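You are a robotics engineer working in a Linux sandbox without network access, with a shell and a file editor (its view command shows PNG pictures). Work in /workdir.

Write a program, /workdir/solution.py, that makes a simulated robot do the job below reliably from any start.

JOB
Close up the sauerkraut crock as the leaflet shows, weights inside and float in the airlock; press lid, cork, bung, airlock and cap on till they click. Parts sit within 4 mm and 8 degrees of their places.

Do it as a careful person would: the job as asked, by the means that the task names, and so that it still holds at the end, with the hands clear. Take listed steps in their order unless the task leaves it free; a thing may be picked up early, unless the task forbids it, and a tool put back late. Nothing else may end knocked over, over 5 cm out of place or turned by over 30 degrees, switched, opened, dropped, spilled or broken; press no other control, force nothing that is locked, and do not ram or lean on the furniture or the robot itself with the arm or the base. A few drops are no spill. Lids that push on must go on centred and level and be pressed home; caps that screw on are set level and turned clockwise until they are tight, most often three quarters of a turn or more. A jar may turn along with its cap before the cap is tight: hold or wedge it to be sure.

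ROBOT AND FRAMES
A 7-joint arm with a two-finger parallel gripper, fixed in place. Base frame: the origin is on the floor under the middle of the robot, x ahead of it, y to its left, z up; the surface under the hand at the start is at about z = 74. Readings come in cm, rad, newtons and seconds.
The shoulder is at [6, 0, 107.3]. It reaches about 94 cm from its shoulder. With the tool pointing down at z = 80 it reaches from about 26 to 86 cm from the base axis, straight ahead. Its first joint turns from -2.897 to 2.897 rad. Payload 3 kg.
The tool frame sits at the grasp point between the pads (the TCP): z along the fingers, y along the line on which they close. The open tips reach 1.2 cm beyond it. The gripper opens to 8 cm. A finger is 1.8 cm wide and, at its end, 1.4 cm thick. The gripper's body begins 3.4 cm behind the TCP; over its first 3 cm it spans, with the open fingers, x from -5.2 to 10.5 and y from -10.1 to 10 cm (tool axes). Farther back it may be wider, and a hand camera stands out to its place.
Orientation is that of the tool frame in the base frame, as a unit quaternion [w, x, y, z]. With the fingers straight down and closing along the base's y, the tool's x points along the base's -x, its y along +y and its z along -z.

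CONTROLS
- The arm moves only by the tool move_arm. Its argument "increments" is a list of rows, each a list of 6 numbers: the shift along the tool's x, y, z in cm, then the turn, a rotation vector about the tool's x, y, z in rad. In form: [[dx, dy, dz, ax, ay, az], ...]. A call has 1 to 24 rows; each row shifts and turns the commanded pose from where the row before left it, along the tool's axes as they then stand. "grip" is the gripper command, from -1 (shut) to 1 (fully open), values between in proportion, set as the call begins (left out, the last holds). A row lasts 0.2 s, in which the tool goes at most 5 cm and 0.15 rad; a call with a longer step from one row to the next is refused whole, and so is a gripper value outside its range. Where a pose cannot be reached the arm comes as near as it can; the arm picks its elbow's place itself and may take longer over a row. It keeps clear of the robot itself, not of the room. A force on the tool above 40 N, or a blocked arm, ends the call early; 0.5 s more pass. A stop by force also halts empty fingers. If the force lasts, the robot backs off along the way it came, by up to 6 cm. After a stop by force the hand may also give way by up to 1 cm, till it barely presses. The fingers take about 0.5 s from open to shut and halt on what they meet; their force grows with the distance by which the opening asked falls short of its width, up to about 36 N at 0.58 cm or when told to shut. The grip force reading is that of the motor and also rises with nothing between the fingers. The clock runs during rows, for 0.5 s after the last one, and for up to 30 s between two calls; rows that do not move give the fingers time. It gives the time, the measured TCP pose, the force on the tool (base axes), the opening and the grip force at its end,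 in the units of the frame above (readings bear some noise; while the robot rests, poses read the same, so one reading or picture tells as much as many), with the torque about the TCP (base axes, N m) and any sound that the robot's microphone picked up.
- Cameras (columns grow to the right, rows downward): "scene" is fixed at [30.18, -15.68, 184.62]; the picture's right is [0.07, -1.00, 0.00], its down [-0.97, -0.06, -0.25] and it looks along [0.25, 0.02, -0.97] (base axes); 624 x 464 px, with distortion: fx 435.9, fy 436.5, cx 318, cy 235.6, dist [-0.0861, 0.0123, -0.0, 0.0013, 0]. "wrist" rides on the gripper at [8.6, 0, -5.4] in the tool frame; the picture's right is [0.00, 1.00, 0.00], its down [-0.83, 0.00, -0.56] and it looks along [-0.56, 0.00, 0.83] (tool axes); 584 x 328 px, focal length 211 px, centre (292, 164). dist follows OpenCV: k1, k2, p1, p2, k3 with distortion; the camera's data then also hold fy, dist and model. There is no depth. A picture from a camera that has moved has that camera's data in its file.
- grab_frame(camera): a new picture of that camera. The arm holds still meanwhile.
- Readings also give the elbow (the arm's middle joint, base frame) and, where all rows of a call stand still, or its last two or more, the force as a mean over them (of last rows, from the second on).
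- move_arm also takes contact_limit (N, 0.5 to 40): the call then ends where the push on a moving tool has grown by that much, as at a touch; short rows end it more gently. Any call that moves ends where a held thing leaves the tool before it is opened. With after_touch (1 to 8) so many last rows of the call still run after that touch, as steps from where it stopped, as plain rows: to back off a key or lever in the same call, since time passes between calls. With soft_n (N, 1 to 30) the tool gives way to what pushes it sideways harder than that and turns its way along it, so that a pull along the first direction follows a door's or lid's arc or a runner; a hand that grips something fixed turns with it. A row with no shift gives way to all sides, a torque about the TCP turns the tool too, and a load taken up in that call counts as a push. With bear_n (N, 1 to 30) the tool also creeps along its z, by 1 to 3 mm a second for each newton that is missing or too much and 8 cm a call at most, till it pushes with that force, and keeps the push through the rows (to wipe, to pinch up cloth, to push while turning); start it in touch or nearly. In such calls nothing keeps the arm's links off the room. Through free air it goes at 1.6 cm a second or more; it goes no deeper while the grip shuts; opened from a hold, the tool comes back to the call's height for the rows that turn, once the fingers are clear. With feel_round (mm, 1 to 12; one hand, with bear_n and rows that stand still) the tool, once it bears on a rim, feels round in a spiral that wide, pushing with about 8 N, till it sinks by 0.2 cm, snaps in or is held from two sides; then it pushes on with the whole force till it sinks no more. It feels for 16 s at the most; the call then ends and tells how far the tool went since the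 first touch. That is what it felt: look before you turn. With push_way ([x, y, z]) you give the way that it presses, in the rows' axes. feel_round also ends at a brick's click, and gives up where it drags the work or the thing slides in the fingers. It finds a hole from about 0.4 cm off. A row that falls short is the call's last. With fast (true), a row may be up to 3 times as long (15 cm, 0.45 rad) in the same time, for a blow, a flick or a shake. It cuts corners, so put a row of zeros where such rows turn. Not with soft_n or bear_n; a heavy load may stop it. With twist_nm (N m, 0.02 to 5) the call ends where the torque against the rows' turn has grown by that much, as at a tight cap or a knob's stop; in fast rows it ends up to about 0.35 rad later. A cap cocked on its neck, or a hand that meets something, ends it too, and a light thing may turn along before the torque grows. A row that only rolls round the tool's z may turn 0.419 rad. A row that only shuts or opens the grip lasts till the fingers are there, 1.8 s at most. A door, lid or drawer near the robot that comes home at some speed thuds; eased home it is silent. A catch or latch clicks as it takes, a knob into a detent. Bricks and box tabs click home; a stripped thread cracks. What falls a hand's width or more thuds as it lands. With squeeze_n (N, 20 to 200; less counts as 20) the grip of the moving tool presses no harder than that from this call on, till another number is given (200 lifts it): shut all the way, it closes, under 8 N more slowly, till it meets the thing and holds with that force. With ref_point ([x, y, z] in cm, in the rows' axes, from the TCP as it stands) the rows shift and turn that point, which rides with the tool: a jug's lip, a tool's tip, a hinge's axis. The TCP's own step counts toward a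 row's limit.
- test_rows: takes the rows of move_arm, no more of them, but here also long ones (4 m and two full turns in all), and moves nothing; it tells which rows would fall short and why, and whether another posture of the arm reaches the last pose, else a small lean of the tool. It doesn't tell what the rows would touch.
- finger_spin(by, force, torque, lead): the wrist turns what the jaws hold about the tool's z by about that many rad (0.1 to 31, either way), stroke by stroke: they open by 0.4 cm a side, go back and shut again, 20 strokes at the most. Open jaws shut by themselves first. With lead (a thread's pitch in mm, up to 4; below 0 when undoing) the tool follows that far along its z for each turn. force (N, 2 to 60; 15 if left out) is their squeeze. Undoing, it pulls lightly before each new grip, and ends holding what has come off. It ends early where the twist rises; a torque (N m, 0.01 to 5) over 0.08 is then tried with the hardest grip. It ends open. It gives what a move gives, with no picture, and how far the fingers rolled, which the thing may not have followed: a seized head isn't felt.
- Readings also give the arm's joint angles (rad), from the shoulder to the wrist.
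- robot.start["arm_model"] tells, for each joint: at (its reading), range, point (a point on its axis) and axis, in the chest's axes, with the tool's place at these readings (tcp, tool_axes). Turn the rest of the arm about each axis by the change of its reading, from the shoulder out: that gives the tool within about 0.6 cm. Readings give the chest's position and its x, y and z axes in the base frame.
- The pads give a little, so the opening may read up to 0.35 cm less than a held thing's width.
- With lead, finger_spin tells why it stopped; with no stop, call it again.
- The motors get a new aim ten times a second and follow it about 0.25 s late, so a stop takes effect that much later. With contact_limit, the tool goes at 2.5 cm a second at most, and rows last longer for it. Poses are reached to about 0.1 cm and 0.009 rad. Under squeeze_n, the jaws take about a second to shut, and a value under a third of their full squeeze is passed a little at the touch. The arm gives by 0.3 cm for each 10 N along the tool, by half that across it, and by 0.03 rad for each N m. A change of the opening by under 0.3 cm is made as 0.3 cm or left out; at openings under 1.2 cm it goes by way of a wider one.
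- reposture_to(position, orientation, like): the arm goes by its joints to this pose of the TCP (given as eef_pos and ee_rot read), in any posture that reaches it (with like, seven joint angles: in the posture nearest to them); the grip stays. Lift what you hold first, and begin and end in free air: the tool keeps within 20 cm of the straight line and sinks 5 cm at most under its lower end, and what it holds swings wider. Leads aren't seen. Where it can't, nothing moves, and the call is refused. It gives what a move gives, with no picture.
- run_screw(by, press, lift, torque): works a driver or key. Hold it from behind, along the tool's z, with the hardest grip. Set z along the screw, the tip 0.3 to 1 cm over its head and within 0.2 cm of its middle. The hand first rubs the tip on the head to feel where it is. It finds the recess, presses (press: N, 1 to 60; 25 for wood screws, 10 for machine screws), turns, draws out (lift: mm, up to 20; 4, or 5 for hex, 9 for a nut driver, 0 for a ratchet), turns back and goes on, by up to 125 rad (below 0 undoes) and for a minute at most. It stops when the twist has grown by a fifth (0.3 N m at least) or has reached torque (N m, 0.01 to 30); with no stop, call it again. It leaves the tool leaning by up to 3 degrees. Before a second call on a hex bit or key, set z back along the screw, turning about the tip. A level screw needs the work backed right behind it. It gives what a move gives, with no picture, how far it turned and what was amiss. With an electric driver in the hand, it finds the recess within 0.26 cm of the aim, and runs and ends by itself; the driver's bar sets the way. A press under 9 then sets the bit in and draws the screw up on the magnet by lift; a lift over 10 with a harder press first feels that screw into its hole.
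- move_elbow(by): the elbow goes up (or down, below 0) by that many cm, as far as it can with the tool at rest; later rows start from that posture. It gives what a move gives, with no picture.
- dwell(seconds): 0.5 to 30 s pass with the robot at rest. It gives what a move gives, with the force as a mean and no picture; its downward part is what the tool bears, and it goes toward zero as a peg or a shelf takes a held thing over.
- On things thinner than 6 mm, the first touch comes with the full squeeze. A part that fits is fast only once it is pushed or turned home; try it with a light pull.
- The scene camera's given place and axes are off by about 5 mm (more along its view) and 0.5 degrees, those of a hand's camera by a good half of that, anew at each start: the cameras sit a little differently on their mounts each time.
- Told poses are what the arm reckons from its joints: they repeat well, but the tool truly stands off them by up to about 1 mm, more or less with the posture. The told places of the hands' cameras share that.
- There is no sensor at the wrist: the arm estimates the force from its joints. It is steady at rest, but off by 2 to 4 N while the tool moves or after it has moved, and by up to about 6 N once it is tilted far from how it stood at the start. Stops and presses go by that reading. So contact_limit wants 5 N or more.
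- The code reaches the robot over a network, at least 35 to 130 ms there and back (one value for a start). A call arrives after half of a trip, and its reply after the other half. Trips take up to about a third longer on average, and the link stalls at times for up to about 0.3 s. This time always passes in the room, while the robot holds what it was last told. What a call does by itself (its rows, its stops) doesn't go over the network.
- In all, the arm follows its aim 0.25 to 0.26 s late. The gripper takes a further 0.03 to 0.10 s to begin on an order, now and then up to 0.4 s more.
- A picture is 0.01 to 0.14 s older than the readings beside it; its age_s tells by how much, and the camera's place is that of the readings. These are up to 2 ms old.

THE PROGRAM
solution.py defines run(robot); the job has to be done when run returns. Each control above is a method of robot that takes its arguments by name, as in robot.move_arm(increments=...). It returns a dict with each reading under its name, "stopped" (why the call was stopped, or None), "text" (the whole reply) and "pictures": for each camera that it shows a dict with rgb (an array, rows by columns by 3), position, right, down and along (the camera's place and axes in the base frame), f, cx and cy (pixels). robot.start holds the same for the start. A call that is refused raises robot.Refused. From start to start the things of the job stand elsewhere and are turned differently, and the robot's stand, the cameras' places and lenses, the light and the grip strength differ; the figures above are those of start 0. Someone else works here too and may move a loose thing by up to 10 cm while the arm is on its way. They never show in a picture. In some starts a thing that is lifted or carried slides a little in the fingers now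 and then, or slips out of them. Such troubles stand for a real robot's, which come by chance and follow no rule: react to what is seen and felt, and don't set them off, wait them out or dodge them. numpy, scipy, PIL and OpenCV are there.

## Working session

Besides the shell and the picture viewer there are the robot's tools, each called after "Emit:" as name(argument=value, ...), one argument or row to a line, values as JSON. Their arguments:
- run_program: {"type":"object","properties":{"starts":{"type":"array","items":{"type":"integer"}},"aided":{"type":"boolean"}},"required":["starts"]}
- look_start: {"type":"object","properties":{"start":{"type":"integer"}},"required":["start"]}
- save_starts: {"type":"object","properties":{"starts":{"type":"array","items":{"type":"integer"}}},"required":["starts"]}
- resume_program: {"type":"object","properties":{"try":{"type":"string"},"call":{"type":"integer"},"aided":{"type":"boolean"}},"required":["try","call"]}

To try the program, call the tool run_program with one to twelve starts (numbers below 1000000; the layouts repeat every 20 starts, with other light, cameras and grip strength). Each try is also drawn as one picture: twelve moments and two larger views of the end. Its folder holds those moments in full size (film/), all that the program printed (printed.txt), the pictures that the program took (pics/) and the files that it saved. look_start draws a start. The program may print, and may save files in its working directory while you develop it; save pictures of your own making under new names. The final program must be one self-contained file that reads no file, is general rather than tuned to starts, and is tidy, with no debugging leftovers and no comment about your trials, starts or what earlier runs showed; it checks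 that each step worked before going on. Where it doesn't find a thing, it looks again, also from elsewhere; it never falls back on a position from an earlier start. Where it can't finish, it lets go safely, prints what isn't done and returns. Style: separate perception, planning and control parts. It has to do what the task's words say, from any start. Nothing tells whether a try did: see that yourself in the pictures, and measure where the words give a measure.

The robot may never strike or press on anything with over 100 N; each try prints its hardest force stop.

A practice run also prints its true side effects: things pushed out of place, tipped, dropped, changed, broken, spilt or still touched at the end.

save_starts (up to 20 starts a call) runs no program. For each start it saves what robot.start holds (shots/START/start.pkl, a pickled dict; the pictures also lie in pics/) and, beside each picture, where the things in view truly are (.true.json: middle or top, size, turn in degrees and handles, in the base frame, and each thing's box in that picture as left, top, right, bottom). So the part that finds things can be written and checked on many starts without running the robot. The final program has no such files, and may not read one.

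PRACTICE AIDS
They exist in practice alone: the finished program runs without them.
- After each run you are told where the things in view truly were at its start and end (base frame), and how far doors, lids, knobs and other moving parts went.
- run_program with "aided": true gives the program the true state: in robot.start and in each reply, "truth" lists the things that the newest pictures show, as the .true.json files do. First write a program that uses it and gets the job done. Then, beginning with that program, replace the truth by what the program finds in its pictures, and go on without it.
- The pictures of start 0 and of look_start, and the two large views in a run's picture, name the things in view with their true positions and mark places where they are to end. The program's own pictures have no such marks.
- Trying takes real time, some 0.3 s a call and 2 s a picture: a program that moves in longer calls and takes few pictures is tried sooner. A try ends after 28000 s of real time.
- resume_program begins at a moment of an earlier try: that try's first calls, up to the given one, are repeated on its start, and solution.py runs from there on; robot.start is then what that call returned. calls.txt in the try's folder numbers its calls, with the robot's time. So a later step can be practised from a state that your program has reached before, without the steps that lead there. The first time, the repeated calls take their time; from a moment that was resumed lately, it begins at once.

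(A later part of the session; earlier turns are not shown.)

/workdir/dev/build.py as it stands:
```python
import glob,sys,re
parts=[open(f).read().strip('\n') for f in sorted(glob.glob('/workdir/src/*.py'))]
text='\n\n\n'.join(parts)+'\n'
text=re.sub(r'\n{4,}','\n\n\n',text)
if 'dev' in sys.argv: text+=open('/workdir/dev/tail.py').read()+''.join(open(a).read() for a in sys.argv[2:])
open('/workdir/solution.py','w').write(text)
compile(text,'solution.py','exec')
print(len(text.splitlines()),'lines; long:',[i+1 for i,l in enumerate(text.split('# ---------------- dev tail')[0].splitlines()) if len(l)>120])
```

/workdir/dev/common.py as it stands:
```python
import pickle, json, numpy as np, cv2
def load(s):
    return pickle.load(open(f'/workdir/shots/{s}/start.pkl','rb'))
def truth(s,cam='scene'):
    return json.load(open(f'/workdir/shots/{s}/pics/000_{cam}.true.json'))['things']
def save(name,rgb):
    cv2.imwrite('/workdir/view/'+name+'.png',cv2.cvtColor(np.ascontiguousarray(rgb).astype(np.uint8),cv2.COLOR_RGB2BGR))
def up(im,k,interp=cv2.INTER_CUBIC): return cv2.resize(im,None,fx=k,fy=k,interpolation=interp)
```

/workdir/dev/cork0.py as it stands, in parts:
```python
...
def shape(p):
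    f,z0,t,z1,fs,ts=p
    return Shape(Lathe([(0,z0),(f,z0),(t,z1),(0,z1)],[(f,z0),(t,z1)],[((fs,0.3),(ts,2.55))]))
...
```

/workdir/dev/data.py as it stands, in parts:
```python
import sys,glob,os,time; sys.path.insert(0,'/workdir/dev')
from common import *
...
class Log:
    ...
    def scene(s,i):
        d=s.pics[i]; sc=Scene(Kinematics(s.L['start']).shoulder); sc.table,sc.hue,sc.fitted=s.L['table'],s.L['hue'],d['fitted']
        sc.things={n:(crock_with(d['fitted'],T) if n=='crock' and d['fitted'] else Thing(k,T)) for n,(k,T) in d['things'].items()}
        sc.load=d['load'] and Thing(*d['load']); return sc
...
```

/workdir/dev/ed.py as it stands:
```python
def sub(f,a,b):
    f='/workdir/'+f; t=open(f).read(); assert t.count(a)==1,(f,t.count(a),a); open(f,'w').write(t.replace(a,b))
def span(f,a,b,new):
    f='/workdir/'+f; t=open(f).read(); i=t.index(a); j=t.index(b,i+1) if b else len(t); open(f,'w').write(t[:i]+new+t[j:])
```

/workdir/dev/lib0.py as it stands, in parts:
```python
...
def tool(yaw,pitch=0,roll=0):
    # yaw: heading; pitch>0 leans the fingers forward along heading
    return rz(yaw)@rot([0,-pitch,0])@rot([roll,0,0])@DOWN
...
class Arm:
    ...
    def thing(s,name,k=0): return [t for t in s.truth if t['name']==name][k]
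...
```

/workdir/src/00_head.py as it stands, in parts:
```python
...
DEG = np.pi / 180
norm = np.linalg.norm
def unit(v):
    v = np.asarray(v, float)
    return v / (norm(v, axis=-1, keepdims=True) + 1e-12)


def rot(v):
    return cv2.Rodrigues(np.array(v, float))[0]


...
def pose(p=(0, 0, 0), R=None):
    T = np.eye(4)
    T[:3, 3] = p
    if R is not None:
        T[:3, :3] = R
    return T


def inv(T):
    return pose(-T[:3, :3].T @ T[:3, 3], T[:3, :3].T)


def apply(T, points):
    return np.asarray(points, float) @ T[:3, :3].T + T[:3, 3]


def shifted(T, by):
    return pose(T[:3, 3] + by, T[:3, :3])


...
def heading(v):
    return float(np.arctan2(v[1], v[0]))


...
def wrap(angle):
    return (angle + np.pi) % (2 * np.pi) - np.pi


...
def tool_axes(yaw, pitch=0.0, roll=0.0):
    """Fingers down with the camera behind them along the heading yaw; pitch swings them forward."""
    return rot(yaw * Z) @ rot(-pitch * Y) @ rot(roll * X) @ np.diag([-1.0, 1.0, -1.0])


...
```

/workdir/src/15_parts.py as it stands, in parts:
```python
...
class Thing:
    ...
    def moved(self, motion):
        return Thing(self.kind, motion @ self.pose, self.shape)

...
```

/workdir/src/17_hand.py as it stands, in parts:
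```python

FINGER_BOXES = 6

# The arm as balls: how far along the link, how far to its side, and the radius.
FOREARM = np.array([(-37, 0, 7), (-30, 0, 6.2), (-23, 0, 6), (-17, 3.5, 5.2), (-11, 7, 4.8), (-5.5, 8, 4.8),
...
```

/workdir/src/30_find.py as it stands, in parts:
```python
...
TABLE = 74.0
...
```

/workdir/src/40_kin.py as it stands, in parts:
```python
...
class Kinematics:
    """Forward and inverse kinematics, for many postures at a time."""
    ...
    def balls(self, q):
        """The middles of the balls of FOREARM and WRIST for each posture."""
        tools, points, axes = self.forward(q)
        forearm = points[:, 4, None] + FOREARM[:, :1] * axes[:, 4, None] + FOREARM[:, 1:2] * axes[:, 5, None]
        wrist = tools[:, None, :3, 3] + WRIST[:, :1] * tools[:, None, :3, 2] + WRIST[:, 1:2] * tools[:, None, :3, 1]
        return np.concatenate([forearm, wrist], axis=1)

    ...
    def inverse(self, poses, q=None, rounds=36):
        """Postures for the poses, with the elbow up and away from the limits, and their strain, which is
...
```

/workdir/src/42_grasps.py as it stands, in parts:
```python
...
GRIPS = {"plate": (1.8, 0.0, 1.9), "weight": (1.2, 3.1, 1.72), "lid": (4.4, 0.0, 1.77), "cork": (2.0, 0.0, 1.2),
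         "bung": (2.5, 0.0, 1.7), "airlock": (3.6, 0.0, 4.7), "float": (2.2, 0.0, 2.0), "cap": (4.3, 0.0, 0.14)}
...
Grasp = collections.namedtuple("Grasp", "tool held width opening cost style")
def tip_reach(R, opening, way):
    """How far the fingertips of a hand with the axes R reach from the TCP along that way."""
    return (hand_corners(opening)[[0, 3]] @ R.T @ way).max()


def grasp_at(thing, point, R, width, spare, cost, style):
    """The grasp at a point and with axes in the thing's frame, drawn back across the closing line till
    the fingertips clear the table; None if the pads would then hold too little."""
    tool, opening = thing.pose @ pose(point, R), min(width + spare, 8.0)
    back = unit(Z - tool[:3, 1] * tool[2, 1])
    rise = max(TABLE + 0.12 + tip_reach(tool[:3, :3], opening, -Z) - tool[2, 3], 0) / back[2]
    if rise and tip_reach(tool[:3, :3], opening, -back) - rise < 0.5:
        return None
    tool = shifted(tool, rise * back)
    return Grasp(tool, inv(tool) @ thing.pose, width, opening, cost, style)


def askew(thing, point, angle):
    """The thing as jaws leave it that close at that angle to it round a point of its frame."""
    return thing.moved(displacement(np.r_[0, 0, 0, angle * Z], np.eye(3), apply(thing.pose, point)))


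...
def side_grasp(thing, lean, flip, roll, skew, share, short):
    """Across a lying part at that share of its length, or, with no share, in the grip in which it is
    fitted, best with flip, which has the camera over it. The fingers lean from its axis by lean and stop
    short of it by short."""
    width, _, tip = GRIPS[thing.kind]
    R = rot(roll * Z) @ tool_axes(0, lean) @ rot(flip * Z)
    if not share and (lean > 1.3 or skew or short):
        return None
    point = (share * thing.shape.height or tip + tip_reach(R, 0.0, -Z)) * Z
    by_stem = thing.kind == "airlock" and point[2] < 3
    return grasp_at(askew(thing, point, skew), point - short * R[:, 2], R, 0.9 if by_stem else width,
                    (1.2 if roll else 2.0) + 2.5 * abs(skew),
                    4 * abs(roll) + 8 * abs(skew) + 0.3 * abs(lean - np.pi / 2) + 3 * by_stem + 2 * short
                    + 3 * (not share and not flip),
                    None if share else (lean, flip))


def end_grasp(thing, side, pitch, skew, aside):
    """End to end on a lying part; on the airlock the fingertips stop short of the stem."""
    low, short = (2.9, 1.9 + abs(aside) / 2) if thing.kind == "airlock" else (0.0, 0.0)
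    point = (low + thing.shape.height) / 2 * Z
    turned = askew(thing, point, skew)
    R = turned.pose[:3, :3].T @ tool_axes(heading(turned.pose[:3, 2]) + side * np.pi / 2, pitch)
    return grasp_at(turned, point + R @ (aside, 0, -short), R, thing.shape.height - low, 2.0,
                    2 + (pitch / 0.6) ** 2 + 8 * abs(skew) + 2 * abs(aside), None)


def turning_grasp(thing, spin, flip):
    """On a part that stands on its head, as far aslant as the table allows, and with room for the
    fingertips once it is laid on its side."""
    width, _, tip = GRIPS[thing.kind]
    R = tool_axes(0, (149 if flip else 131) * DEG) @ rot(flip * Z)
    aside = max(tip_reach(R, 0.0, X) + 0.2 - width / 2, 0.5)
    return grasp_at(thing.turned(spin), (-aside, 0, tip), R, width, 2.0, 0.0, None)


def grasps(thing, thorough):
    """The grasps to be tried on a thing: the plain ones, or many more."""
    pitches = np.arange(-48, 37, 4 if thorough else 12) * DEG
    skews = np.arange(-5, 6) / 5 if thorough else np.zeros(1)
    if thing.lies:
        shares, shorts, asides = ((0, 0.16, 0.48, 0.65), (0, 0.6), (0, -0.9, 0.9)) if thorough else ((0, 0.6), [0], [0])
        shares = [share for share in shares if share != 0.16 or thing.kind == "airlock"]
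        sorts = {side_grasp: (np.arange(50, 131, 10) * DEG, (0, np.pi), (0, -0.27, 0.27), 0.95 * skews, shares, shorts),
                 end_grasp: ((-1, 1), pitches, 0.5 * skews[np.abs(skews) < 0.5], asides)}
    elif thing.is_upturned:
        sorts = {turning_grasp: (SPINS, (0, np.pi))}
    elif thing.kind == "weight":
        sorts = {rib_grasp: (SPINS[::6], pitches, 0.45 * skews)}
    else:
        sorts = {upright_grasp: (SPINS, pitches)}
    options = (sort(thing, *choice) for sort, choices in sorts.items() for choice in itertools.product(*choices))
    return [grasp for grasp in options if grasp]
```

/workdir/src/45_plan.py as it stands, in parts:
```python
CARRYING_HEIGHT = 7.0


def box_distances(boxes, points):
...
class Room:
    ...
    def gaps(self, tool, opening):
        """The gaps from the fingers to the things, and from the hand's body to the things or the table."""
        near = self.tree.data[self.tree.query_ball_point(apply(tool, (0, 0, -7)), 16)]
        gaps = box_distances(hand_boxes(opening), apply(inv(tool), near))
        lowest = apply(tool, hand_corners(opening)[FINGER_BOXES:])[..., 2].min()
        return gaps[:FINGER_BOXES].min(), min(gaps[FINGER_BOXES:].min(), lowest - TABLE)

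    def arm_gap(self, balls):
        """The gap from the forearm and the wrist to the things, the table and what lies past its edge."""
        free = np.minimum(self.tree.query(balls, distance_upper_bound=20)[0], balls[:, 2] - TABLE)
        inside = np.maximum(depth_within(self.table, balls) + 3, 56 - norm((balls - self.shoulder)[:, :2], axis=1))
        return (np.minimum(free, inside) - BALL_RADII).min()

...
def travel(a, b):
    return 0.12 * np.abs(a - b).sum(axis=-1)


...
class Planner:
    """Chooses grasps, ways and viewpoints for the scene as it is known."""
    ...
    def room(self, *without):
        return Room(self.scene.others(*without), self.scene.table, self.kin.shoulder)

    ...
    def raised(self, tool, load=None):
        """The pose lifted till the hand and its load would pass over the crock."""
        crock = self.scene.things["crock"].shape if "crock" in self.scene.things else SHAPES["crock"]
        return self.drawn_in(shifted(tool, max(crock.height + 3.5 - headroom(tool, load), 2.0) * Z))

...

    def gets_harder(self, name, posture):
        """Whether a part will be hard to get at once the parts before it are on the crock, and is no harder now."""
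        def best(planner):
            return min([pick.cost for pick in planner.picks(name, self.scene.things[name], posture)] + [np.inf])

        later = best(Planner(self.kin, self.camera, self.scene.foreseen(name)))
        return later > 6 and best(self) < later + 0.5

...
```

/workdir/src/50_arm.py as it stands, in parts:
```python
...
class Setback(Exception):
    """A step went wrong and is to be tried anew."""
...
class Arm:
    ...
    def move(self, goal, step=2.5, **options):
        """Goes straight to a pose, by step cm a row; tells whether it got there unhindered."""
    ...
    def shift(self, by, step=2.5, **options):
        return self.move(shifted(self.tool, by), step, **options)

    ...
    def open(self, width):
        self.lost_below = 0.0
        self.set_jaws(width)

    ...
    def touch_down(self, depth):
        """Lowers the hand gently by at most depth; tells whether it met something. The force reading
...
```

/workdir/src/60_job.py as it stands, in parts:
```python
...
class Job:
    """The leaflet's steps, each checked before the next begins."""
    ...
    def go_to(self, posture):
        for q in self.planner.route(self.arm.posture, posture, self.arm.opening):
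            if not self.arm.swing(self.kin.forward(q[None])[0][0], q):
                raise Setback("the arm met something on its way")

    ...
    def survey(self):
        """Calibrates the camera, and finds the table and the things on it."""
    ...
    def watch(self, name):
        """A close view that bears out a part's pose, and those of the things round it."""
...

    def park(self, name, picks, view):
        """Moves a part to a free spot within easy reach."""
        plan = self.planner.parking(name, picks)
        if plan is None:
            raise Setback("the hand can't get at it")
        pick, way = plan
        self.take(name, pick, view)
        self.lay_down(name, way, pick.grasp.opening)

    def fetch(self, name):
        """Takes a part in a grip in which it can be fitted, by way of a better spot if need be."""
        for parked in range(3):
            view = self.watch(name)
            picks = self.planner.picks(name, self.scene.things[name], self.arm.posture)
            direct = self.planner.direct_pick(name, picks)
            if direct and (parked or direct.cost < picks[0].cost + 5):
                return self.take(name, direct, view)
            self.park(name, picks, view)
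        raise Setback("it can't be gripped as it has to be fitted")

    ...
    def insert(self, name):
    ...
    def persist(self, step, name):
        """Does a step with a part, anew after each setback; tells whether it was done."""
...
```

```bash
cd /workdir; cat > /tmp/e.py <<'EOF'
import sys; sys.path.insert(0,'/workdir/dev')
from ed import *
span('src/42_grasps.py','def end_grasp(','def turning_grasp','''def end_grasp(thing, side, pitch, skew):
    """End to end on a lying part."""
    turned = askew(thing, thing.shape.middle, skew)
    R = turned.pose[:3, :3].T @ tool_axes(heading(turned.pose[:3, 2]) + side * np.pi / 2, pitch)
    return grasp_at(turned, thing.shape.middle, R, thing.shape.height, 2.0,
                    2 + (pitch / 0.6) ** 2 + 8 * abs(skew), None)


''')
span('src/42_grasps.py','    if thing.lies:\n        shares','    elif thing.is_upturned','''    if thing.lies:
        is_airlock = thing.kind == "airlock"
        shares = (0, 0.48, 0.65) + (0.16,) * is_airlock if thorough else (0, 0.6)
        rolls, shorts = ((0, -0.25, 0.25, -0.45, 0.45), (0, 0.6)) if thorough else ((0, -0.25, 0.25), [0])
        sorts = {side_grasp: (np.arange(50, 131, 10) * DEG, (0, np.pi), rolls, 0.6 * skews, shares, shorts)}
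        if not is_airlock:
            sorts[end_grasp] = ((-1, 1), pitches, 0.3 * skews)
''')
sub('src/42_grasps.py','skews = np.arange(-5, 6) / 5 if thorough','skews = np.arange(-3, 4) / 3 if thorough')
EOF
python /tmp/e.py; cd dev; cat > p3.py <<'EOF'
from data import *
def desc(p,th):
    g=p.grasp; H=inv(g.held); R=H[:3,:3]
    skew=np.degrees(wrap(heading((g.tool@g.held)[:3,2])-heading(th.pose[:3,2])))
    return f"cost {p.cost:.1f} g {g.cost:.1f} w {g.width} at {H[2,3]:.1f} skew {skew:.0f} lean {np.degrees(np.arcsin(R[2,2])):.0f} roll {np.degrees(np.arcsin(g.tool[2,1])):.0f} open {g.opening:.1f} short {norm(H[:2,3]):.2f}"
if __name__=='__main__':
  for s,i in ((1,20),(11,44),(15,44),(19,20)):
    L=Log(f'/workdir/runs/026_start{s}'); kin=Kinematics(L.L['start']); q=np.array(L.L['start']['joint angles'])
    sc=L.scene(i); pl=Planner(kin,L.cam,sc); t=time.time(); th=sc.things['airlock']
    picks=pl.picks('airlock',th,q); print(s,sc.fitted[-1:],len(picks),time.time()-t)
    for p in picks[:5]: print('   ',desc(p,th))
EOF
python p3.py; ./tr 026_start19 0 999 all | grep -B14 -m1 'Setback' | cut -c1-120
```

```text
1 ['plate'] 0 8.301272869110107
11 ['cork'] 226 4.242399454116821
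    cost 4.9 g 3.1 w 3.6 at 3.7 skew 0 lean 10 roll -26 open 4.8 short 1.41
    cost 5.0 g 3.1 w 3.6 at 3.7 skew 0 lean 10 roll 26 open 4.8 short 1.41
    cost 5.1 g 3.1 w 3.6 at 3.6 skew 0 lean 20 roll 26 open 4.8 short 1.50
    cost 5.3 g 3.1 w 3.6 at 3.6 skew 0 lean 20 roll -26 open 4.8 short 1.50
    cost 5.6 g 3.1 w 3.6 at 5.0 skew 0 lean 20 roll 26 open 4.8 short 1.50
15 ['lid'] 163 4.809541702270508
    cost 3.8 g 3.0 w 3.6 at 3.8 skew 0 lean -0 roll -26 open 4.8 short 1.27
    cost 4.1 g 3.0 w 3.6 at 5.2 skew 0 lean -0 roll -26 open 4.8 short 1.27
    cost 5.1 g 1.1 w 3.6 at 5.2 skew 0 lean 10 roll -14 open 4.8 short 0.67
    cost 5.6 g 4.2 w 3.6 at 3.8 skew 23 lean -0 roll -14 open 5.8 short 0.66
    cost 5.7 g 2.7 w 3.6 at 5.2 skew 11 lean 10 roll -14 open 5.3 short 0.73
19 ['first weight'] 242 20.34679675102234
    cost 4.9 g 3.4 w 3.6 at 3.8 skew -23 lean 40 roll 0 open 6.6 short 0.00
    cost 5.3 g 4.4 w 3.6 at 3.8 skew -23 lean 40 roll 14 open 5.8 short 0.94
    cost 5.5 g 4.6 w 3.6 at 3.5 skew -23 lean 40 roll 0 open 6.6 short 0.46
    cost 6.4 g 4.4 w 3.6 at 3.8 skew -23 lean 40 roll 14 open 5.8 short 0.94
    cost 6.4 g 5.6 w 3.6 at 3.5 skew -23 lean 40 roll 14 open 5.8 short 0.94
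253 > park airlock
253 < picks airlock [0.32 0.33 0.37]
253 < direct_pick airlock 1.8 [70. 180.]
253 > take airlock
254 . move 1 {'grip': 0.77} p [63.53 4.38 91.2 ] F [1. -1. -1.] w 7.06 
255 . repo 0 p [66.62 4.55 95.23] F [1. 0. -2.] w 7.06 
256 . move 10 p [66.61 4.57 81.48] F [1. 0. -2.] w 7.06 
258 pic 45
258 < locate airlock True err [0.1 0.02 0. ] tilt 90.0/90 yaw -4/-94.0 sup [0.64 0.71] n [103, 152]
259 . move 11 {'contact_limit': 8} p [66.35 0.89 77.71] F [-1. -0. -2.] w 7.06 
260 . move 5 {'contact_limit': 8} p [66.34 0.47 77.22] F [0. 1. -2.] w 7.06 
261 . move 1 {'grip': -1.0, 'squeeze_n': 20} p [66.4 0.51 77.38] F [2. 0. 0.] w 5.05 
262 . move 1 {'grip': 0.19} p [66.39 0.49 77.39] F [-0. 0. -3.] w 5.05 
263 . move 4 p [66.33 0.49 78.66] F [-0. -1. -2.] w 4.66 STOP in row 4: the held thing left the tool; the 
263 !! Setback it slipped out of the fingers
```

```bash
cd /workdir; cat > /tmp/e.py <<'EOF'
import sys; sys.path.insert(0,'/workdir/dev')
from ed import *
span('src/42_grasps.py','def grasp_at(','def askew','''def grasp_at(thing, point, R, width, spare, cost, style, short=0.0):
    """The grasp at a point and with axes in the thing's frame, drawn back across the closing line by short,
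    or till the fingertips clear the table; None if the pads would then hold too little."""
    tool, opening = thing.pose @ pose(point, R), min(width + spare, 8.0)
    back = unit(Z - tool[:3, 1] * tool[2, 1])
    rise = max((TABLE + 0.12 + tip_reach(tool[:3, :3], opening, -Z) - tool[2, 3]) / back[2], short)
    if rise and tip_reach(tool[:3, :3], opening, -back) - rise < 0.5:
        return None
    tool = shifted(tool, rise * back)
    return Grasp(tool, inv(tool) @ thing.pose, width, opening, cost, style)


''')
span('src/42_grasps.py','    by_stem = thing.kind','def end_grasp','''    by_stem = thing.kind == "airlock" and point[2] < 3
    if by_stem and (lean < 1.3 or abs(skew) > 0.45):
        return None
    cost = 4 * abs(roll) + 8 * abs(skew) + 0.3 * abs(lean - np.pi / 2) + 2 * short + 3 * (by_stem or not share + flip)
    return grasp_at(askew(thing, point, skew), point, R, 0.9 if by_stem else width,
                    (1.2 if roll else 2.0) + 2.5 * abs(skew), cost, None if share else (lean, flip), short)


''')
sub('src/42_grasps.py','''        rolls, shorts = ((0, -0.25, 0.25, -0.45, 0.45), (0, 0.6)) if thorough else ((0, -0.25, 0.25), [0])
        sorts = {side_grasp: (np.arange(50, 131, 10) * DEG, (0, np.pi), rolls, 0.6 * skews, shares, shorts)}
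''','''        leans, shorts = np.arange(50, 131, 10) * DEG, (0, 0.6) if thorough else [0]
        sorts = {side_grasp: (leans, (0, np.pi), (0, -0.27, 0.27), 0.6 * skews, shares, shorts)}
''')
sub('src/42_grasps.py','''    """End to end on a lying part."""''','''    """End to end on a lying part. It doesn't suit the airlock, since the pads slide off its sloping shoulder."""''')
sub('src/45_plan.py','''    def gets_harder(''','''    def stroke(self, name, posture):
        """For a part that lies crosswise near the end of the arm's reach: the best way to set the shut
        fingertips past its crest, and the level direction that rolls it nearer. Else None."""
        part = self.scene.things[name]
        across, outward = unit(np.cross(Z, part.pose[:3, 2])), (part.middle - self.kin.shoulder) * [1, 1, 0]
        if not part.lies or norm(outward) < 76 or abs(across @ unit(outward)) < 0.5:
            return None
        across *= np.sign(across @ outward)
        options = list(itertools.product((0.1, 0.3, 0.5, 0.7), (0.5, 0.65), np.arange(20, 51, 6) * DEG))
        goals = []
        for past, share, pitch in options:
            R = tool_axes(heading(across), pitch)
            out = GRIPS[part.kind][0] / 2 * (np.sin(past) * across + np.cos(past) * Z)
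            goals.append(pose(apply(part.pose, share * part.shape.height * Z) + out - R @ FINGERTIP_EDGE, R))
        ways = self.ways(goals, [shifted(goal, 2 * Z) for goal in goals], [0.0] * len(goals), self.room(name))
        costs = [way.cost + travel(way.posture, posture) - 10 * past for way, (past, _, _) in zip(ways, options)]
        return (ways[np.argmin(costs)], -across) if np.isfinite(min(costs)) else None

    def gets_harder(''')
sub('src/45_plan.py','return later > 6 and best(self) < later + 0.5','return later > 6 and best(self) <= later + 0.5')
sub('src/17_hand.py','FINGER_BOXES = 6\n','FINGER_BOXES = 6\nFINGERTIP_EDGE = np.array([0.9, 0.0, 1.2])  # the lowest one when the fingers swing forward\n')
sub('src/60_job.py','''    def fetch(self, name):''','''    def roll(self, name, way, direction):
        """Rolls a lying part a little way under the fingertips."""
        self.arm.open(0.0)
        self.go_to(way.posture)
        self.arm.move(way.hover, 1.0)
        if self.arm.touch_down(2.5):
            self.arm.shift(4.5 * direction, 0.25)
            self.scene.things[name] = self.scene.things[name].moved(pose(2 * direction))
        self.arm.shift(2 * Z, 0.5)
        self.rise()

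    def size_up(self, name):
        """A close view of a part and the picks for it. One that is hard to reach is first rolled nearer."""
        for _ in range(6):
            view = self.watch(name)
            picks = self.planner.picks(name, self.scene.things[name], self.arm.posture)
            stroke = None if picks and picks[0].cost < 4 else self.planner.stroke(name, self.arm.posture)
            if stroke is None:
                return view, picks
            self.roll(name, *stroke)
        raise Setback("it doesn't roll nearer")

    def fetch(self, name):''')
sub('src/60_job.py','''            view = self.watch(name)
            picks = self.planner.picks(name, self.scene.things[name], self.arm.posture)
            direct =''','''            view, picks = self.size_up(name)
            direct =''')
sub('src/60_job.py','''        view = self.watch(name)
        self.park(name, self.planner.picks(name, self.scene.things[name], self.arm.posture), view)
''','''        self.park(name, *self.size_up(name))
''')
sub('src/60_job.py','def park(self, name, picks, view):','def park(self, name, view, picks):')
sub('src/60_job.py','self.park(name, picks, view)','self.park(name, view, picks)')
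EOF
python /tmp/e.py; cd dev; python - <<'EOF'
exec(open('data.py').read())
print(tool_axes(0,0.7)@FINGERTIP_EDGE, tool_axes(0,0.7)@(FINGERTIP_EDGE*[-1,1,1]))
EOF
cat >> p3.py <<'EOF'
    st=pl.stroke('airlock',q); print('   stroke',st and (st[0].cost,st[0].goal[:3,3]-th.middle,st[1]))
EOF
python p3.py
cat > e5.py <<'EOF'

def _run(job):
    job.survey()
    print(job.persist(job.clear_way,'airlock'))
    job.watch('airlock')
Job.run=_run
EOF
cd ..; python dev/build.py dev dev/e5.py
```

```text
[ 0.085  0.    -1.498] [ 1.461  0.    -0.338]
1 ['plate'] 0 4.522730350494385
   stroke None
11 ['cork'] 56 2.3765146732330322
    cost 6.4 g 4.5 w 3.6 at 3.8 skew -23 lean 40 roll 15 open 5.8 short 1.02
    cost 6.6 g 4.4 w 3.6 at 3.8 skew -23 lean 30 roll -15 open 5.8 short 1.02
    cost 6.9 g 4.4 w 3.6 at 3.8 skew -23 lean 30 roll 15 open 5.8 short 1.02
    cost 7.0 g 4.5 w 3.6 at 5.2 skew -23 lean 40 roll 15 open 5.8 short 1.02
    cost 7.5 g 4.5 w 3.6 at 3.8 skew -23 lean 40 roll 15 open 5.8 short 1.02
   stroke (np.float64(1.136151151553535), array([ 0.973, -0.004,  2.865]), array([-1.   ,  0.005,  0.   ]))
15 ['lid'] 200 5.077996253967285
    cost 4.7 g 1.1 w 3.6 at 5.2 skew 0 lean 10 roll -15 open 4.8 short 0.74
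    cost 5.0 g 2.7 w 3.6 at 3.8 skew 11 lean -0 roll -15 open 5.3 short 0.67
    cost 5.2 g 2.7 w 3.6 at 5.2 skew 11 lean 10 roll -15 open 5.3 short 0.81
    cost 5.3 g 4.3 w 3.6 at 3.8 skew 23 lean -0 roll -15 open 5.8 short 0.74
    cost 5.6 g 1.1 w 3.6 at 5.2 skew 0 lean 10 roll -15 open 4.8 short 0.74
   stroke (np.float64(0.054098443215159234), array([1.286, 0.044, 2.871]), array([-0.999, -0.034,  0.   ]))
19 ['first weight'] 144 11.192190170288086
    cost 4.9 g 3.4 w 3.6 at 3.8 skew -23 lean 40 roll 0 open 6.6 short 0.00
    cost 5.4 g 4.5 w 3.6 at 3.8 skew -23 lean 40 roll 15 open 5.8 short 1.02
    cost 5.9 g 4.6 w 3.6 at 3.8 skew -23 lean 40 roll 0 open 6.6 short 0.60
    cost 6.5 g 4.5 w 3.6 at 3.8 skew -23 lean 40 roll 15 open 5.8 short 1.02
    cost 6.5 g 3.4 w 3.6 at 3.8 skew -23 lean 40 roll 0 open 6.6 short 0.00
   stroke None
2112 lines; long: []
```

```bash
cd /workdir/dev; cat > p4.py <<'EOF'
from data import *
L=Log('/workdir/runs/026_start1'); kin=Kinematics(L.L['start']); q=np.array(L.L['start']['joint angles'])
sc=L.scene(20); pl=Planner(kin,L.cam,sc); part=sc.things['airlock']; room=pl.room('airlock')
print({n:t.middle.round(1) for n,t in sc.things.items()}, sc.table)
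across=unit(np.cross(Z,part.pose[:3,2])); outward=(part.middle-kin.shoulder)*[1,1,0]; across*=np.sign(across@outward)
for past in (0.1,0.5):
 for dy in (0,-0.35):
  for pitch in np.arange(20,57,6):
    R=tool_axes(heading(across)+dy,pitch*DEG); out=1.8*(np.sin(past)*across+np.cos(past)*Z)
    g=pose(apply(part.pose,3.8*Z)+out-R@FINGERTIP_EDGE,R); T=[g,shifted(g,2*Z),pl.raised(shifted(g,2*Z))]
    qq,s=kin.inverse(T)
    print(past,dy,pitch,s.round(1),[round(room.arm_gap(b),1) for b in kin.balls(qq)],np.round(room.gaps(g,0.),1),qq[0].round(2))
print(heading(across),heading(outward))
EOF
python p4.py | sed 's/np.float64//g'
```

```text
{'scene camera': array([ 15.3,  35.4, 193.3]), 'leaflet': array([84.3, 56. , 87.1]), 'crock': array([46.2, 53.5, 80. ]), 'lid': array([27.3, 47.5, 75.8]), 'stand': array([25.2, 83.3, 75.3]), 'second weight': array([63.1, 43.6, 75.6]), 'airlock': array([58. , 71. , 75.8]), 'cap': array([10.7, 83.7, 74.6]), 'bung': array([ 3.8, 57.3, 75.4]), 'float': array([14.4, 45. , 75.5]), 'cork': array([ 1.5, 69. , 74.9]), 'first weight': array([47.9, 56.2, 82.5])} [[119.21  35.61]
 [112.41  48.81]
 [ 62.01  99.21]
 [ -1.59  99.21]
 [-29.59  70.41]
 [-19.99  60.81]
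 [ 13.61  27.21]
 [ 62.01 -20.39]
 [ 62.81 -20.79]
 [ 64.41 -19.59]]
0.1 0 20 [inf inf  0.] [(3.9), (5.5), (12.3)] [5.5 1.8] [ 0.97  1.57 -0.09  0.3  -0.07  0.95  0.47]
0.1 0 26 [inf inf  0.] [(2.4), (4.2), (12.8)] [5.8 1.4] [ 0.98  1.55 -0.11  0.36 -0.11  0.82  0.51]
0.1 0 32 [4.5 1.6 0. ] [(0.0), (1.6), (11.2)] [6.  1.1] [ 0.97  1.52 -0.04  0.46 -0.3   0.67  0.62]
0.1 0 38 [0.7 0.3 0. ] [(-3.0), (-1.0), (9.6)] [6.1 0.9] [ 0.95  1.38 -0.02  0.75 -0.54  0.45  0.83]
0.1 0 44 [0.3 0.1 0. ] [(-4.5), (-2.9), (8.5)] [6.1 0.3] [ 0.95  1.35 -0.04  0.83 -0.79  0.34  1.08]
0.1 0 50 [0.3 0.1 0. ] [(-2.7), (-2.0), (8.0)] [ 6.1 -0.6] [ 0.94  1.35 -0.05  0.84 -1.1   0.29  1.37]
0.1 0 56 [0.4 0.2 0. ] [(-3.7), (-2.5), (8.5)] [ 6.2 -1.9] [ 0.93  1.35 -0.04  0.82 -1.45  0.29  1.69]
0.1 -0.35 20 [inf inf  0.] [(2.5), (4.2), (11.9)] [5.7 3.7] [ 1.    1.56 -0.15  0.3  -0.11  1.03  0.86]
0.1 -0.35 26 [inf inf  0.] [(2.0), (3.8), (12.2)] [5.7 2.6] [ 1.02  1.57 -0.19  0.3  -0.16  0.96  0.92]
0.1 -0.35 32 [inf inf  0.] [(1.4), (3.2), (12.0)] [5.8 1.6] [ 1.04  1.57 -0.22  0.34 -0.25  0.87  1.01]
0.1 -0.35 38 [inf inf  0.] [(-0.2), (1.3), (10.9)] [5.8 0.5] [ 1.08  1.46 -0.28  0.58 -0.36  0.71  1.15]
0.1 -0.35 44 [inf 2.1 0. ] [(-1.6), (-0.9), (10.4)] [ 5.9 -0.4] [ 1.03  1.54 -0.12  0.45 -0.68  0.73  1.28]
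0.1 -0.35 50 [2.2 1.  0. ] [(-3.5), (-2.7), (9.9)] [ 6.  -1.3] [ 1.01  1.45 -0.02  0.61 -1.03  0.68  1.51]
0.1 -0.35 56 [1.5 0.7 0. ] [(-4.5), (-4.0), (9.7)] [ 6.1 -2. ] [ 1.01  1.43 -0.02  0.67 -1.24  0.68  1.7 ]
0.5 0 20 [inf inf  0.] [(3.9), (5.4), (12.3)] [5.1 2.2] [ 0.97  1.57 -0.09  0.3  -0.06  0.94  0.46]
0.5 0 26 [inf inf  0.] [(2.2), (4.0), (12.8)] [5.4 1.8] [ 0.98  1.58 -0.11  0.32 -0.1   0.83  0.51]
0.5 0 32 [inf inf  0.] [(-0.1), (1.8), (11.2)] [5.6 1.5] [ 1.01  1.46 -0.16  0.58 -0.16  0.6   0.59]
0.5 0 38 [2.4 1.  0. ] [(-2.9), (-1.2), (9.5)] [5.8 1.4] [ 0.95  1.47 -0.02  0.6  -0.48  0.5   0.77]
0.5 0 44 [0.9 0.4 0. ] [(-4.8), (-3.3), (8.5)] [5.9 0.6] [ 0.94  1.41 -0.03  0.73 -0.74  0.37  1.01]
0.5 0 50 [0.8 0.3 0. ] [(-3.3), (-2.2), (7.8)] [ 6.  -0.3] [ 0.93  1.4  -0.04  0.76 -1.04  0.3   1.3 ]
0.5 0 56 [0.9 0.4 0. ] [(-4.1), (-3.3), (8.4)] [ 6.  -1.5] [ 0.92  1.4  -0.03  0.75 -1.38  0.29  1.61]
0.5 -0.35 20 [inf inf  0.] [(2.4), (4.1), (11.9)] [5.5 4.3] [ 1.    1.56 -0.15  0.3  -0.1   1.02  0.86]
0.5 -0.35 26 [inf inf  0.] [(1.9), (3.6), (12.3)] [5.5 3.2] [ 1.02  1.58 -0.2   0.3  -0.15  0.95  0.92]
0.5 -0.35 32 [inf inf  0.] [(1.3), (3.0), (12.0)] [5.6 2. ] [ 1.03  1.59 -0.24  0.31 -0.22  0.88  1.  ]
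0.5 -0.35 38 [inf inf  0.] [(-0.1), (1.3), (10.9)] [5.6 0.9] [ 1.06  1.57 -0.3   0.38 -0.29  0.79  1.09]
0.5 -0.35 44 [inf inf  0.] [(-2.0), (-0.6), (10.3)] [ 5.7 -0.2] [ 1.1   1.48 -0.33  0.58 -0.46  0.65  1.27]
0.5 -0.35 50 [inf  3.  0.] [(-2.7), (-2.8), (9.9)] [ 5.8 -1.1] [ 1.07  1.57 -0.27  0.44 -0.68  0.68  1.39]
0.5 -0.35 56 [5.1 1.7 0. ] [(-3.7), (-4.4), (9.7)] [ 5.9 -1.8] [ 1.01  1.57 -0.03  0.44 -1.13  0.71  1.57]
0.548773325040872 0.9386226912669678
```

```bash
cd /workdir; cat > /tmp/e.py <<'EOF'
import sys; sys.path.insert(0,'/workdir/dev')
from ed import *
span('src/45_plan.py','    def stroke(','    def gets_harder','''    def stroke(self, name, posture):
        """For a part that lies crosswise near the end of the arm's reach: the best way to set the shut
        fingertips past its crest, and the pose to draw them to so that it rolls nearer. Else None."""
        part = self.scene.things[name]
        across, outward = unit(np.cross(Z, part.pose[:3, 2])), (part.middle - self.kin.shoulder) * [1, 1, 0]
        if not part.lies or norm(outward) < 76 or abs(across @ unit(outward)) < 0.5:
            return None
        across *= np.sign(across @ outward)
        options = list(itertools.product(np.arange(-1, 6) * 0.13, (0.42, 0.6), np.arange(18, 49, 3) * DEG))
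        strokes = []
        for past, share, pitch in options:
            out = GRIPS[part.kind][0] / 2 * (np.sin(past) * across + np.cos(past) * Z)
            edge = apply(part.pose, share * part.shape.height * Z) + out
            strokes.append([pose(edge - pull * across, tool_axes(heading(across), pitch - 0.03 * pull))
                            @ pose(-FINGERTIP_EDGE) for pull in (0, STROKE)])
        starts, ends = (self.ways(tools, [shifted(tool, 2 * Z) for tool in tools], [0.0] * len(tools), self.room(name))
                        for tools in zip(*strokes))
        costs = [start.cost + end.cost + travel(start.posture, posture) - 5 * past
                 for start, end, (past, _, _) in zip(starts, ends, options)]
        best = np.argmin(costs)
        return (starts[best], ends[best].goal) if np.isfinite(costs[best]) else None

''')
sub('src/45_plan.py','CARRYING_HEIGHT = 7.0\n','CARRYING_HEIGHT = 7.0\nSTROKE = 4.0\n')
span('src/60_job.py','    def roll(','    def size_up','''    def roll(self, name, way, end):
        """Rolls a lying part a little way under the fingertips."""
        arm, pull = self.arm, (end[:3, 3] - way.goal[:3, 3]) * [1, 1, 0]
        arm.open(0.0)
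        self.go_to(way.posture)
        arm.move(way.hover, 1.0)
        if arm.touch_down(2.5):
            arm.move(shifted(end, (arm.tool[2, 3] - way.goal[2, 3] - 0.15) * Z), 0.25)
            self.scene.things[name] = self.scene.things[name].moved(pose(0.4 * pull))
        arm.shift(2 * Z, 0.5)
        self.rise()

''')
sub('src/42_grasps.py','''    cost = 4 * abs(roll) + 8 * abs(skew) + 0.3 * abs(lean - np.pi / 2) + 2 * short + 3 * (by_stem or not share + flip)
''','''    is_awkward = by_stem or not (share or flip)
    cost = 4 * abs(roll) + 8 * abs(skew) + 0.3 * abs(lean - np.pi / 2) + 2 * short + 3 * is_awkward
''')
EOF
python /tmp/e.py; cd dev; sed -i 's/st\[1\]))/st[1][:3,3]-th.middle,np.degrees(np.arccos(-st[0].goal[2,2]))))/' p3.py; python p3.py | grep -v '  cost'; cd ..;  python dev/build.py dev dev/e5.py
```

```text
1 ['plate'] 0 4.868627309799194
   stroke None
11 ['cork'] 56 2.497542381286621
   stroke (np.float64(0.5579733513897418), array([ 0.952, -0.644,  2.927]), array([-2.868, -0.627,  2.932]), np.float64(42.0))
15 ['lid'] 200 5.337502717971802
   stroke (np.float64(0.009302493689463955), array([1.005, 0.835, 2.932]), array([-2.812,  0.704,  2.928]), np.float64(39.0))
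19 ['first weight'] 144 12.17215895652771
   stroke None
2119 lines; long: []
```

```bash
cd /workdir/dev; cat > p4.py <<'EOF'
from data import *
L=Log('/workdir/runs/026_start1'); kin=Kinematics(L.L['start']); q=np.array(L.L['start']['joint angles'])
sc=L.scene(20); pl=Planner(kin,L.cam,sc); part=sc.things['airlock']; room=pl.room('airlock')
across=unit(np.cross(Z,part.pose[:3,2])); outward=(part.middle-kin.shoulder)*[1,1,0]; across*=np.sign(across@outward)
for past in (-0.13,0.13):
  for pitch in np.arange(24,37,3):
    out=1.8*(np.sin(past)*across+np.cos(past)*Z); edge=apply(part.pose,3.36*Z)+out
    T=[pose(edge - pull * across, tool_axes(heading(across), pitch*DEG - 0.03 * pull))@ pose(-FINGERTIP_EDGE) for pull in (0,2,4)]
    qq,s=kin.inverse(T)
    print(past,pitch,s.round(1),[round(room.arm_gap(b),1) for b in kin.balls(qq)],[np.round(room.gaps(g,0.),1) for g in T],qq[0].round(2))
print(kin.balls(qq)[0].round(1))
EOF
python p4.py | sed 's/np.float64//g'
```

```text
-0.13 24 [inf inf 0.5] [(2.9), (3.6), (3.1)] [array([5.6, 0.9]), array([6.4, 0. ]), array([ 7.2, -0.4])] [ 0.98  1.55 -0.1   0.36 -0.1   0.85  0.5 ]
-0.13 27 [inf 0.9 0.1] [(1.8), (2.8), (2.5)] [array([5.7, 0.8]), array([6.4, 0. ]), array([ 7. , -0.5])] [ 0.99  1.47 -0.11  0.52 -0.13  0.72  0.53]
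-0.13 30 [2.4 0.2 0. ] [(0.5), (1.6), (1.9)] [array([5.7, 0.6]), array([ 6.4, -0.1]), array([ 6.8, -0.6])] [ 0.96  1.45 -0.01  0.59 -0.31  0.65  0.62]
-0.13 33 [0.9 0.  0. ] [(-0.9), (0.4), (1.3)] [array([5.7, 0.5]), array([ 6.5, -0.2]), array([ 6.6, -0.7])] [ 0.95  1.38 -0.01  0.73 -0.41  0.54  0.7 ]
-0.13 36 [0.4 0.  0. ] [(-2.2), (-0.8), (0.6)] [array([5.7, 0.5]), array([ 6.5, -0.2]), array([ 6.4, -0.7])] [ 0.95  1.35 -0.02  0.8  -0.5   0.45  0.8 ]
0.13 24 [inf inf 1.2] [(2.9), (3.7), (3.4)] [array([5.3, 1.2]), array([6.2, 0.3]), array([ 7.1, -0.3])] [ 0.97  1.57 -0.1   0.32 -0.1   0.87  0.49]
0.13 27 [inf 2.  0.2] [(1.9), (2.8), (2.8)] [array([5.4, 1. ]), array([6.2, 0.1]), array([ 7.1, -0.3])] [ 0.98  1.57 -0.12  0.33 -0.11  0.81  0.52]
0.13 30 [inf 0.6 0. ] [(0.7), (1.6), (2.2)] [array([5.5, 0.9]), array([6.2, 0.1]), array([ 7.2, -0.5])] [ 0.99  1.51 -0.12  0.47 -0.17  0.69  0.56]
0.13 33 [2.  0.1 0. ] [(-0.8), (0.4), (1.6)] [array([5.6, 0.8]), array([ 6.2, -0. ]), array([ 7. , -0.5])] [ 0.95  1.44 -0.01  0.62 -0.38  0.58  0.67]
0.13 36 [0.9 0.  0. ] [(-2.2), (-0.8), (0.6)] [array([5.6, 0.7]), array([ 6.3, -0.1]), array([ 6.8, -0.6])] [ 0.95  1.39 -0.02  0.73 -0.48  0.48  0.77]
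[[ 28.2  30.9 111.3]
 [ 31.8  35.7 107.7]
 [ 35.3  40.5 104.1]
 [ 35.4  45.8  99.5]
 [ 35.4  51.1  95. ]
 [ 37.4  55.2  91.7]
 [ 40.2  58.9  88.8]
 [ 44.   57.5  90.7]
 [ 47.8  56.   92.5]
 [ 47.5  63.8  96.9]
 [ 50.   65.4  92.8]
 [ 48.9  71.7  89.6]
 [ 55.2  61.5  89.6]]
```

```bash
cd /workdir; cat > /tmp/e.py <<'EOF'
import sys; sys.path.insert(0,'/workdir/dev')
from ed import *
sub('src/45_plan.py','''np.arange(-1, 6) * 0.13, (0.42, 0.6), np.arange(18, 49, 3) * DEG))
''','''np.arange(-1, 6) * 0.13, (0.42, 0.6), np.arange(18, 49, 3) * DEG, (0, np.pi)))
''')
sub('src/45_plan.py','for past, share, pitch in options:','for past, share, pitch, flip in options:')
sub('src/45_plan.py','@ pose(-FINGERTIP_EDGE) for pull','@ pose(-FINGERTIP_EDGE, rot(flip * Z)) for pull')
sub('src/45_plan.py','(past, _, _) in zip(starts','(past, *_) in zip(starts')
EOF
python /tmp/e.py; cd dev; python p3.py | grep -v '  cost'; cd ..;  python dev/build.py dev dev/e5.py
```

```text
1 ['plate'] 0 4.801501512527466
   stroke (np.float64(5.169276300262349), array([ 0.288, -0.574,  3.274]), array([-2.974, -2.568,  3.242]), np.float64(29.999999999999993))
11 ['cork'] 56 2.4219982624053955
   stroke (np.float64(0.5579733513897418), array([ 0.952, -0.644,  2.927]), array([-2.868, -0.627,  2.932]), np.float64(42.0))
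15 ['lid'] 200 4.9793860912323
   stroke (np.float64(0.009302493689463955), array([1.005, 0.835, 2.932]), array([-2.812,  0.704,  2.928]), np.float64(39.0))
19 ['first weight'] 144 12.183657884597778
   stroke None
2119 lines; long: []
```

Emit:
run_program(
  starts=[1,11,15,19],
  aided=true,
)

```text
start 1: the program ran to its end; ended at 147 s after 73 calls; force stops 0; side effects: none; picture: runs/027_start1/film.png
truly, at the start (base frame, cm): sauerkraut crock middle [46.3, 53.5, 80.0], turned -45.0 degrees; cabbage plate middle [40.7, 34.9, 76.1], turned 125.0 degrees; crock weight middle [65.3, 22.3, 75.6], turned -64.0 degrees; crock weight middle [63.4, 43.6, 75.6], turned -67.0 degrees; airlock float middle [14.7, 45.1, 75.5], turned 94.0 degrees; crock lid middle [27.5, 47.5, 75.8], turned 135.0 degrees; cork middle [1.8, 69.2, 74.9], turned -88.0 degrees; rubber bung middle [3.9, 57.4, 75.5], turned 133.0 degrees; airlock middle [58.3, 71.1, 75.8], turned 32.0 degrees; airlock cap middle [11.0, 83.9, 74.6], turned -19.0 degrees; airlock stand middle [25.5, 83.4, 75.3], turned -45.0 degrees
truly, at the end (base frame, cm): sauerkraut crock middle [46.3, 53.5, 80.0], turned -45.0 degrees; cabbage plate middle [40.7, 34.9, 76.1], turned 125.0 degrees; crock weight middle [65.3, 22.3, 75.6], turned -64.0 degrees; crock weight middle [63.4, 43.6, 75.6], turned -67.0 degrees; airlock float middle [14.7, 45.1, 75.5], turned 94.0 degrees; crock lid middle [27.5, 47.5, 75.8], turned 135.0 degrees; cork middle [1.8, 69.2, 74.9], turned -88.0 degrees; rubber bung middle [3.9, 57.4, 75.5], turned 133.0 degrees; airlock middle [58.3, 71.1, 75.8], turned 32.0 degrees; airlock cap middle [11.0, 83.9, 74.6], turned -19.0 degrees; airlock stand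 middle [25.5, 83.4, 75.3], turned -45.0 degrees; leaflet middle [84.3, 55.9, 87.3], turned -46.0 degrees
The airlock: the hand can't get at it.
The airlock: the hand can't get at it.
The airlock: the hand can't get at it.
The airlock: the hand can't get at it.
The airlock: the hand can't get at it.
The airlock: the hand can't get at it.
The airlock: the hand can't get at it.
The airlock: the hand can't get at it.
The airlock: the hand can't get at it.
The airlock: the hand can't get at it.
False
calls 73 pics 20 clock 146.7

start 11: the program ran to its end; ended at 162 s after 87 calls; force stops 0; side effects: none; picture: runs/027_start11/film.png
truly, at the start (base frame, cm): sauerkraut crock middle [67.5, -2.7, 80.0], turned 4.0 degrees; cabbage plate middle [46.8, -24.8, 76.1], turned -46.0 degrees; crock weight middle [71.6, -45.0, 75.6], turned 143.0 degrees; crock weight middle [73.3, -22.4, 75.6], turned 43.0 degrees; airlock float middle [60.6, 8.9, 75.5], turned -63.0 degrees; crock lid middle [74.8, 18.9, 75.8], turned -24.0 degrees; cork middle [46.8, 8.9, 74.9], turned 62.0 degrees; rubber bung middle [67.1, 50.6, 75.5], turned 57.0 degrees; airlock middle [89.3, 26.1, 75.8], turned 0.0 degrees; airlock cap middle [52.6, 27.4, 74.6], turned -75.0 degrees
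truly, at the end (base frame, cm): sauerkraut crock middle [67.5, -2.7, 80.0], turned 4.0 degrees; cabbage plate middle [46.8, -24.8, 76.1], turned -46.0 degrees; crock weight middle [71.6, -45.0, 75.6], turned 143.0 degrees; crock weight middle [73.3, -22.4, 75.6], turned 43.0 degrees; airlock float middle [60.6, 8.9, 75.5], turned -63.0 degrees; crock lid middle [74.8, 18.9, 75.8], turned -24.0 degrees; cork middle [46.8, 8.9, 74.9], turned 62.0 degrees; rubber bung middle [67.1, 50.6, 75.5], turned 57.0 degrees; airlock middle [42.3, 40.1, 75.8], turned -61.0 degrees; airlock cap middle [52.6, 27.4, 74.6], turned -75.0 degrees; airlock stand middle [72.0, 36.0, 75.3], turned -90.0 degrees
True
calls 87 pics 16 clock 161.6

start 15: the program ran to its end; ended at 121 s after 69 calls; force stops 0; side effects: none; picture: runs/027_start15/film.png
truly, at the start (base frame, cm): sauerkraut crock middle [58.7, 37.5, 80.0], turned -45.0 degrees; cabbage plate middle [67.7, 22.8, 76.1], turned 27.0 degrees; crock weight middle [74.5, 7.3, 75.6], turned 18.0 degrees; crock weight middle [78.8, 37.4, 75.6], turned 145.0 degrees; airlock float middle [18.7, 45.5, 75.5], turned -141.0 degrees; crock lid middle [44.9, 52.7, 75.8], turned -152.0 degrees; cork middle [22.6, 65.0, 74.9], turned -130.0 degrees; rubber bung middle [25.2, 53.7, 75.5], turned 119.0 degrees; airlock middle [66.4, 58.0, 75.8], turned 2.0 degrees; airlock cap middle [32.9, 61.5, 74.6], turned 98.0 degrees
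truly, at the end (base frame, cm): sauerkraut crock middle [58.7, 37.5, 80.0], turned -45.0 degrees; cabbage plate middle [67.7, 22.8, 76.1], turned 27.0 degrees; crock weight middle [74.5, 7.3, 75.6], turned 18.0 degrees; crock weight middle [78.8, 37.4, 75.6], turned 145.0 degrees; airlock float middle [18.7, 45.5, 75.5], turned -141.0 degrees; crock lid middle [44.9, 52.7, 75.8], turned -152.0 degrees; cork middle [22.6, 65.0, 74.9], turned -130.0 degrees; rubber bung middle [25.2, 53.7, 75.5], turned 119.0 degrees; airlock middle [5.8, 54.2, 75.8], turned -28.0 degrees; airlock cap middle [32.9, 61.5, 74.6], turned 98.0 degrees; airlock stand middle [39.6, 69.3, 75.3], turned -45.0 degrees
True
calls 69 pics 13 clock 120.4

start 19: the program ran to its end; ended at 93 s after 51 calls; force stops 0; side effects: none; picture: runs/027_start19/film.png
truly, at the start (base frame, cm): sauerkraut crock middle [67.5, -12.9, 80.0], turned 7.0 degrees; cabbage plate middle [50.8, -35.0, 76.1], turned 75.0 degrees; crock weight middle [69.2, -48.1, 75.6], turned -152.0 degrees; crock weight middle [51.7, -18.3, 75.6], turned -104.0 degrees; airlock float middle [46.1, 5.6, 75.5], turned 18.0 degrees; crock lid middle [84.0, 17.4, 75.8], turned -88.0 degrees; cork middle [55.1, -4.9, 74.9], turned -74.0 degrees; rubber bung middle [36.7, 19.0, 75.5], turned -2.0 degrees; airlock middle [64.7, -0.8, 75.8], turned -94.0 degrees; airlock cap middle [80.7, 34.6, 74.6], turned 172.0 degrees
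truly, at the end (base frame, cm): sauerkraut crock middle [67.5, -12.9, 80.0], turned 7.0 degrees; cabbage plate middle [50.8, -35.0, 76.1], turned 75.0 degrees; crock weight middle [69.2, -48.1, 75.6], turned -152.0 degrees; crock weight middle [51.7, -18.3, 75.6], turned -104.0 degrees; airlock float middle [46.1, 5.6, 75.5], turned 18.0 degrees; crock lid middle [84.0, 17.4, 75.8], turned -88.0 degrees; cork middle [55.1, -4.9, 74.9], turned -74.0 degrees; airlock middle [56.7, 16.5, 75.8], turned 113.0 degrees; airlock cap middle [80.7, 34.6, 74.6], turned 172.0 degrees; airlock stand middle [72.0, 31.0, 75.3], turned -90.0 degrees
True
calls 51 pics 10 clock 92.5
```

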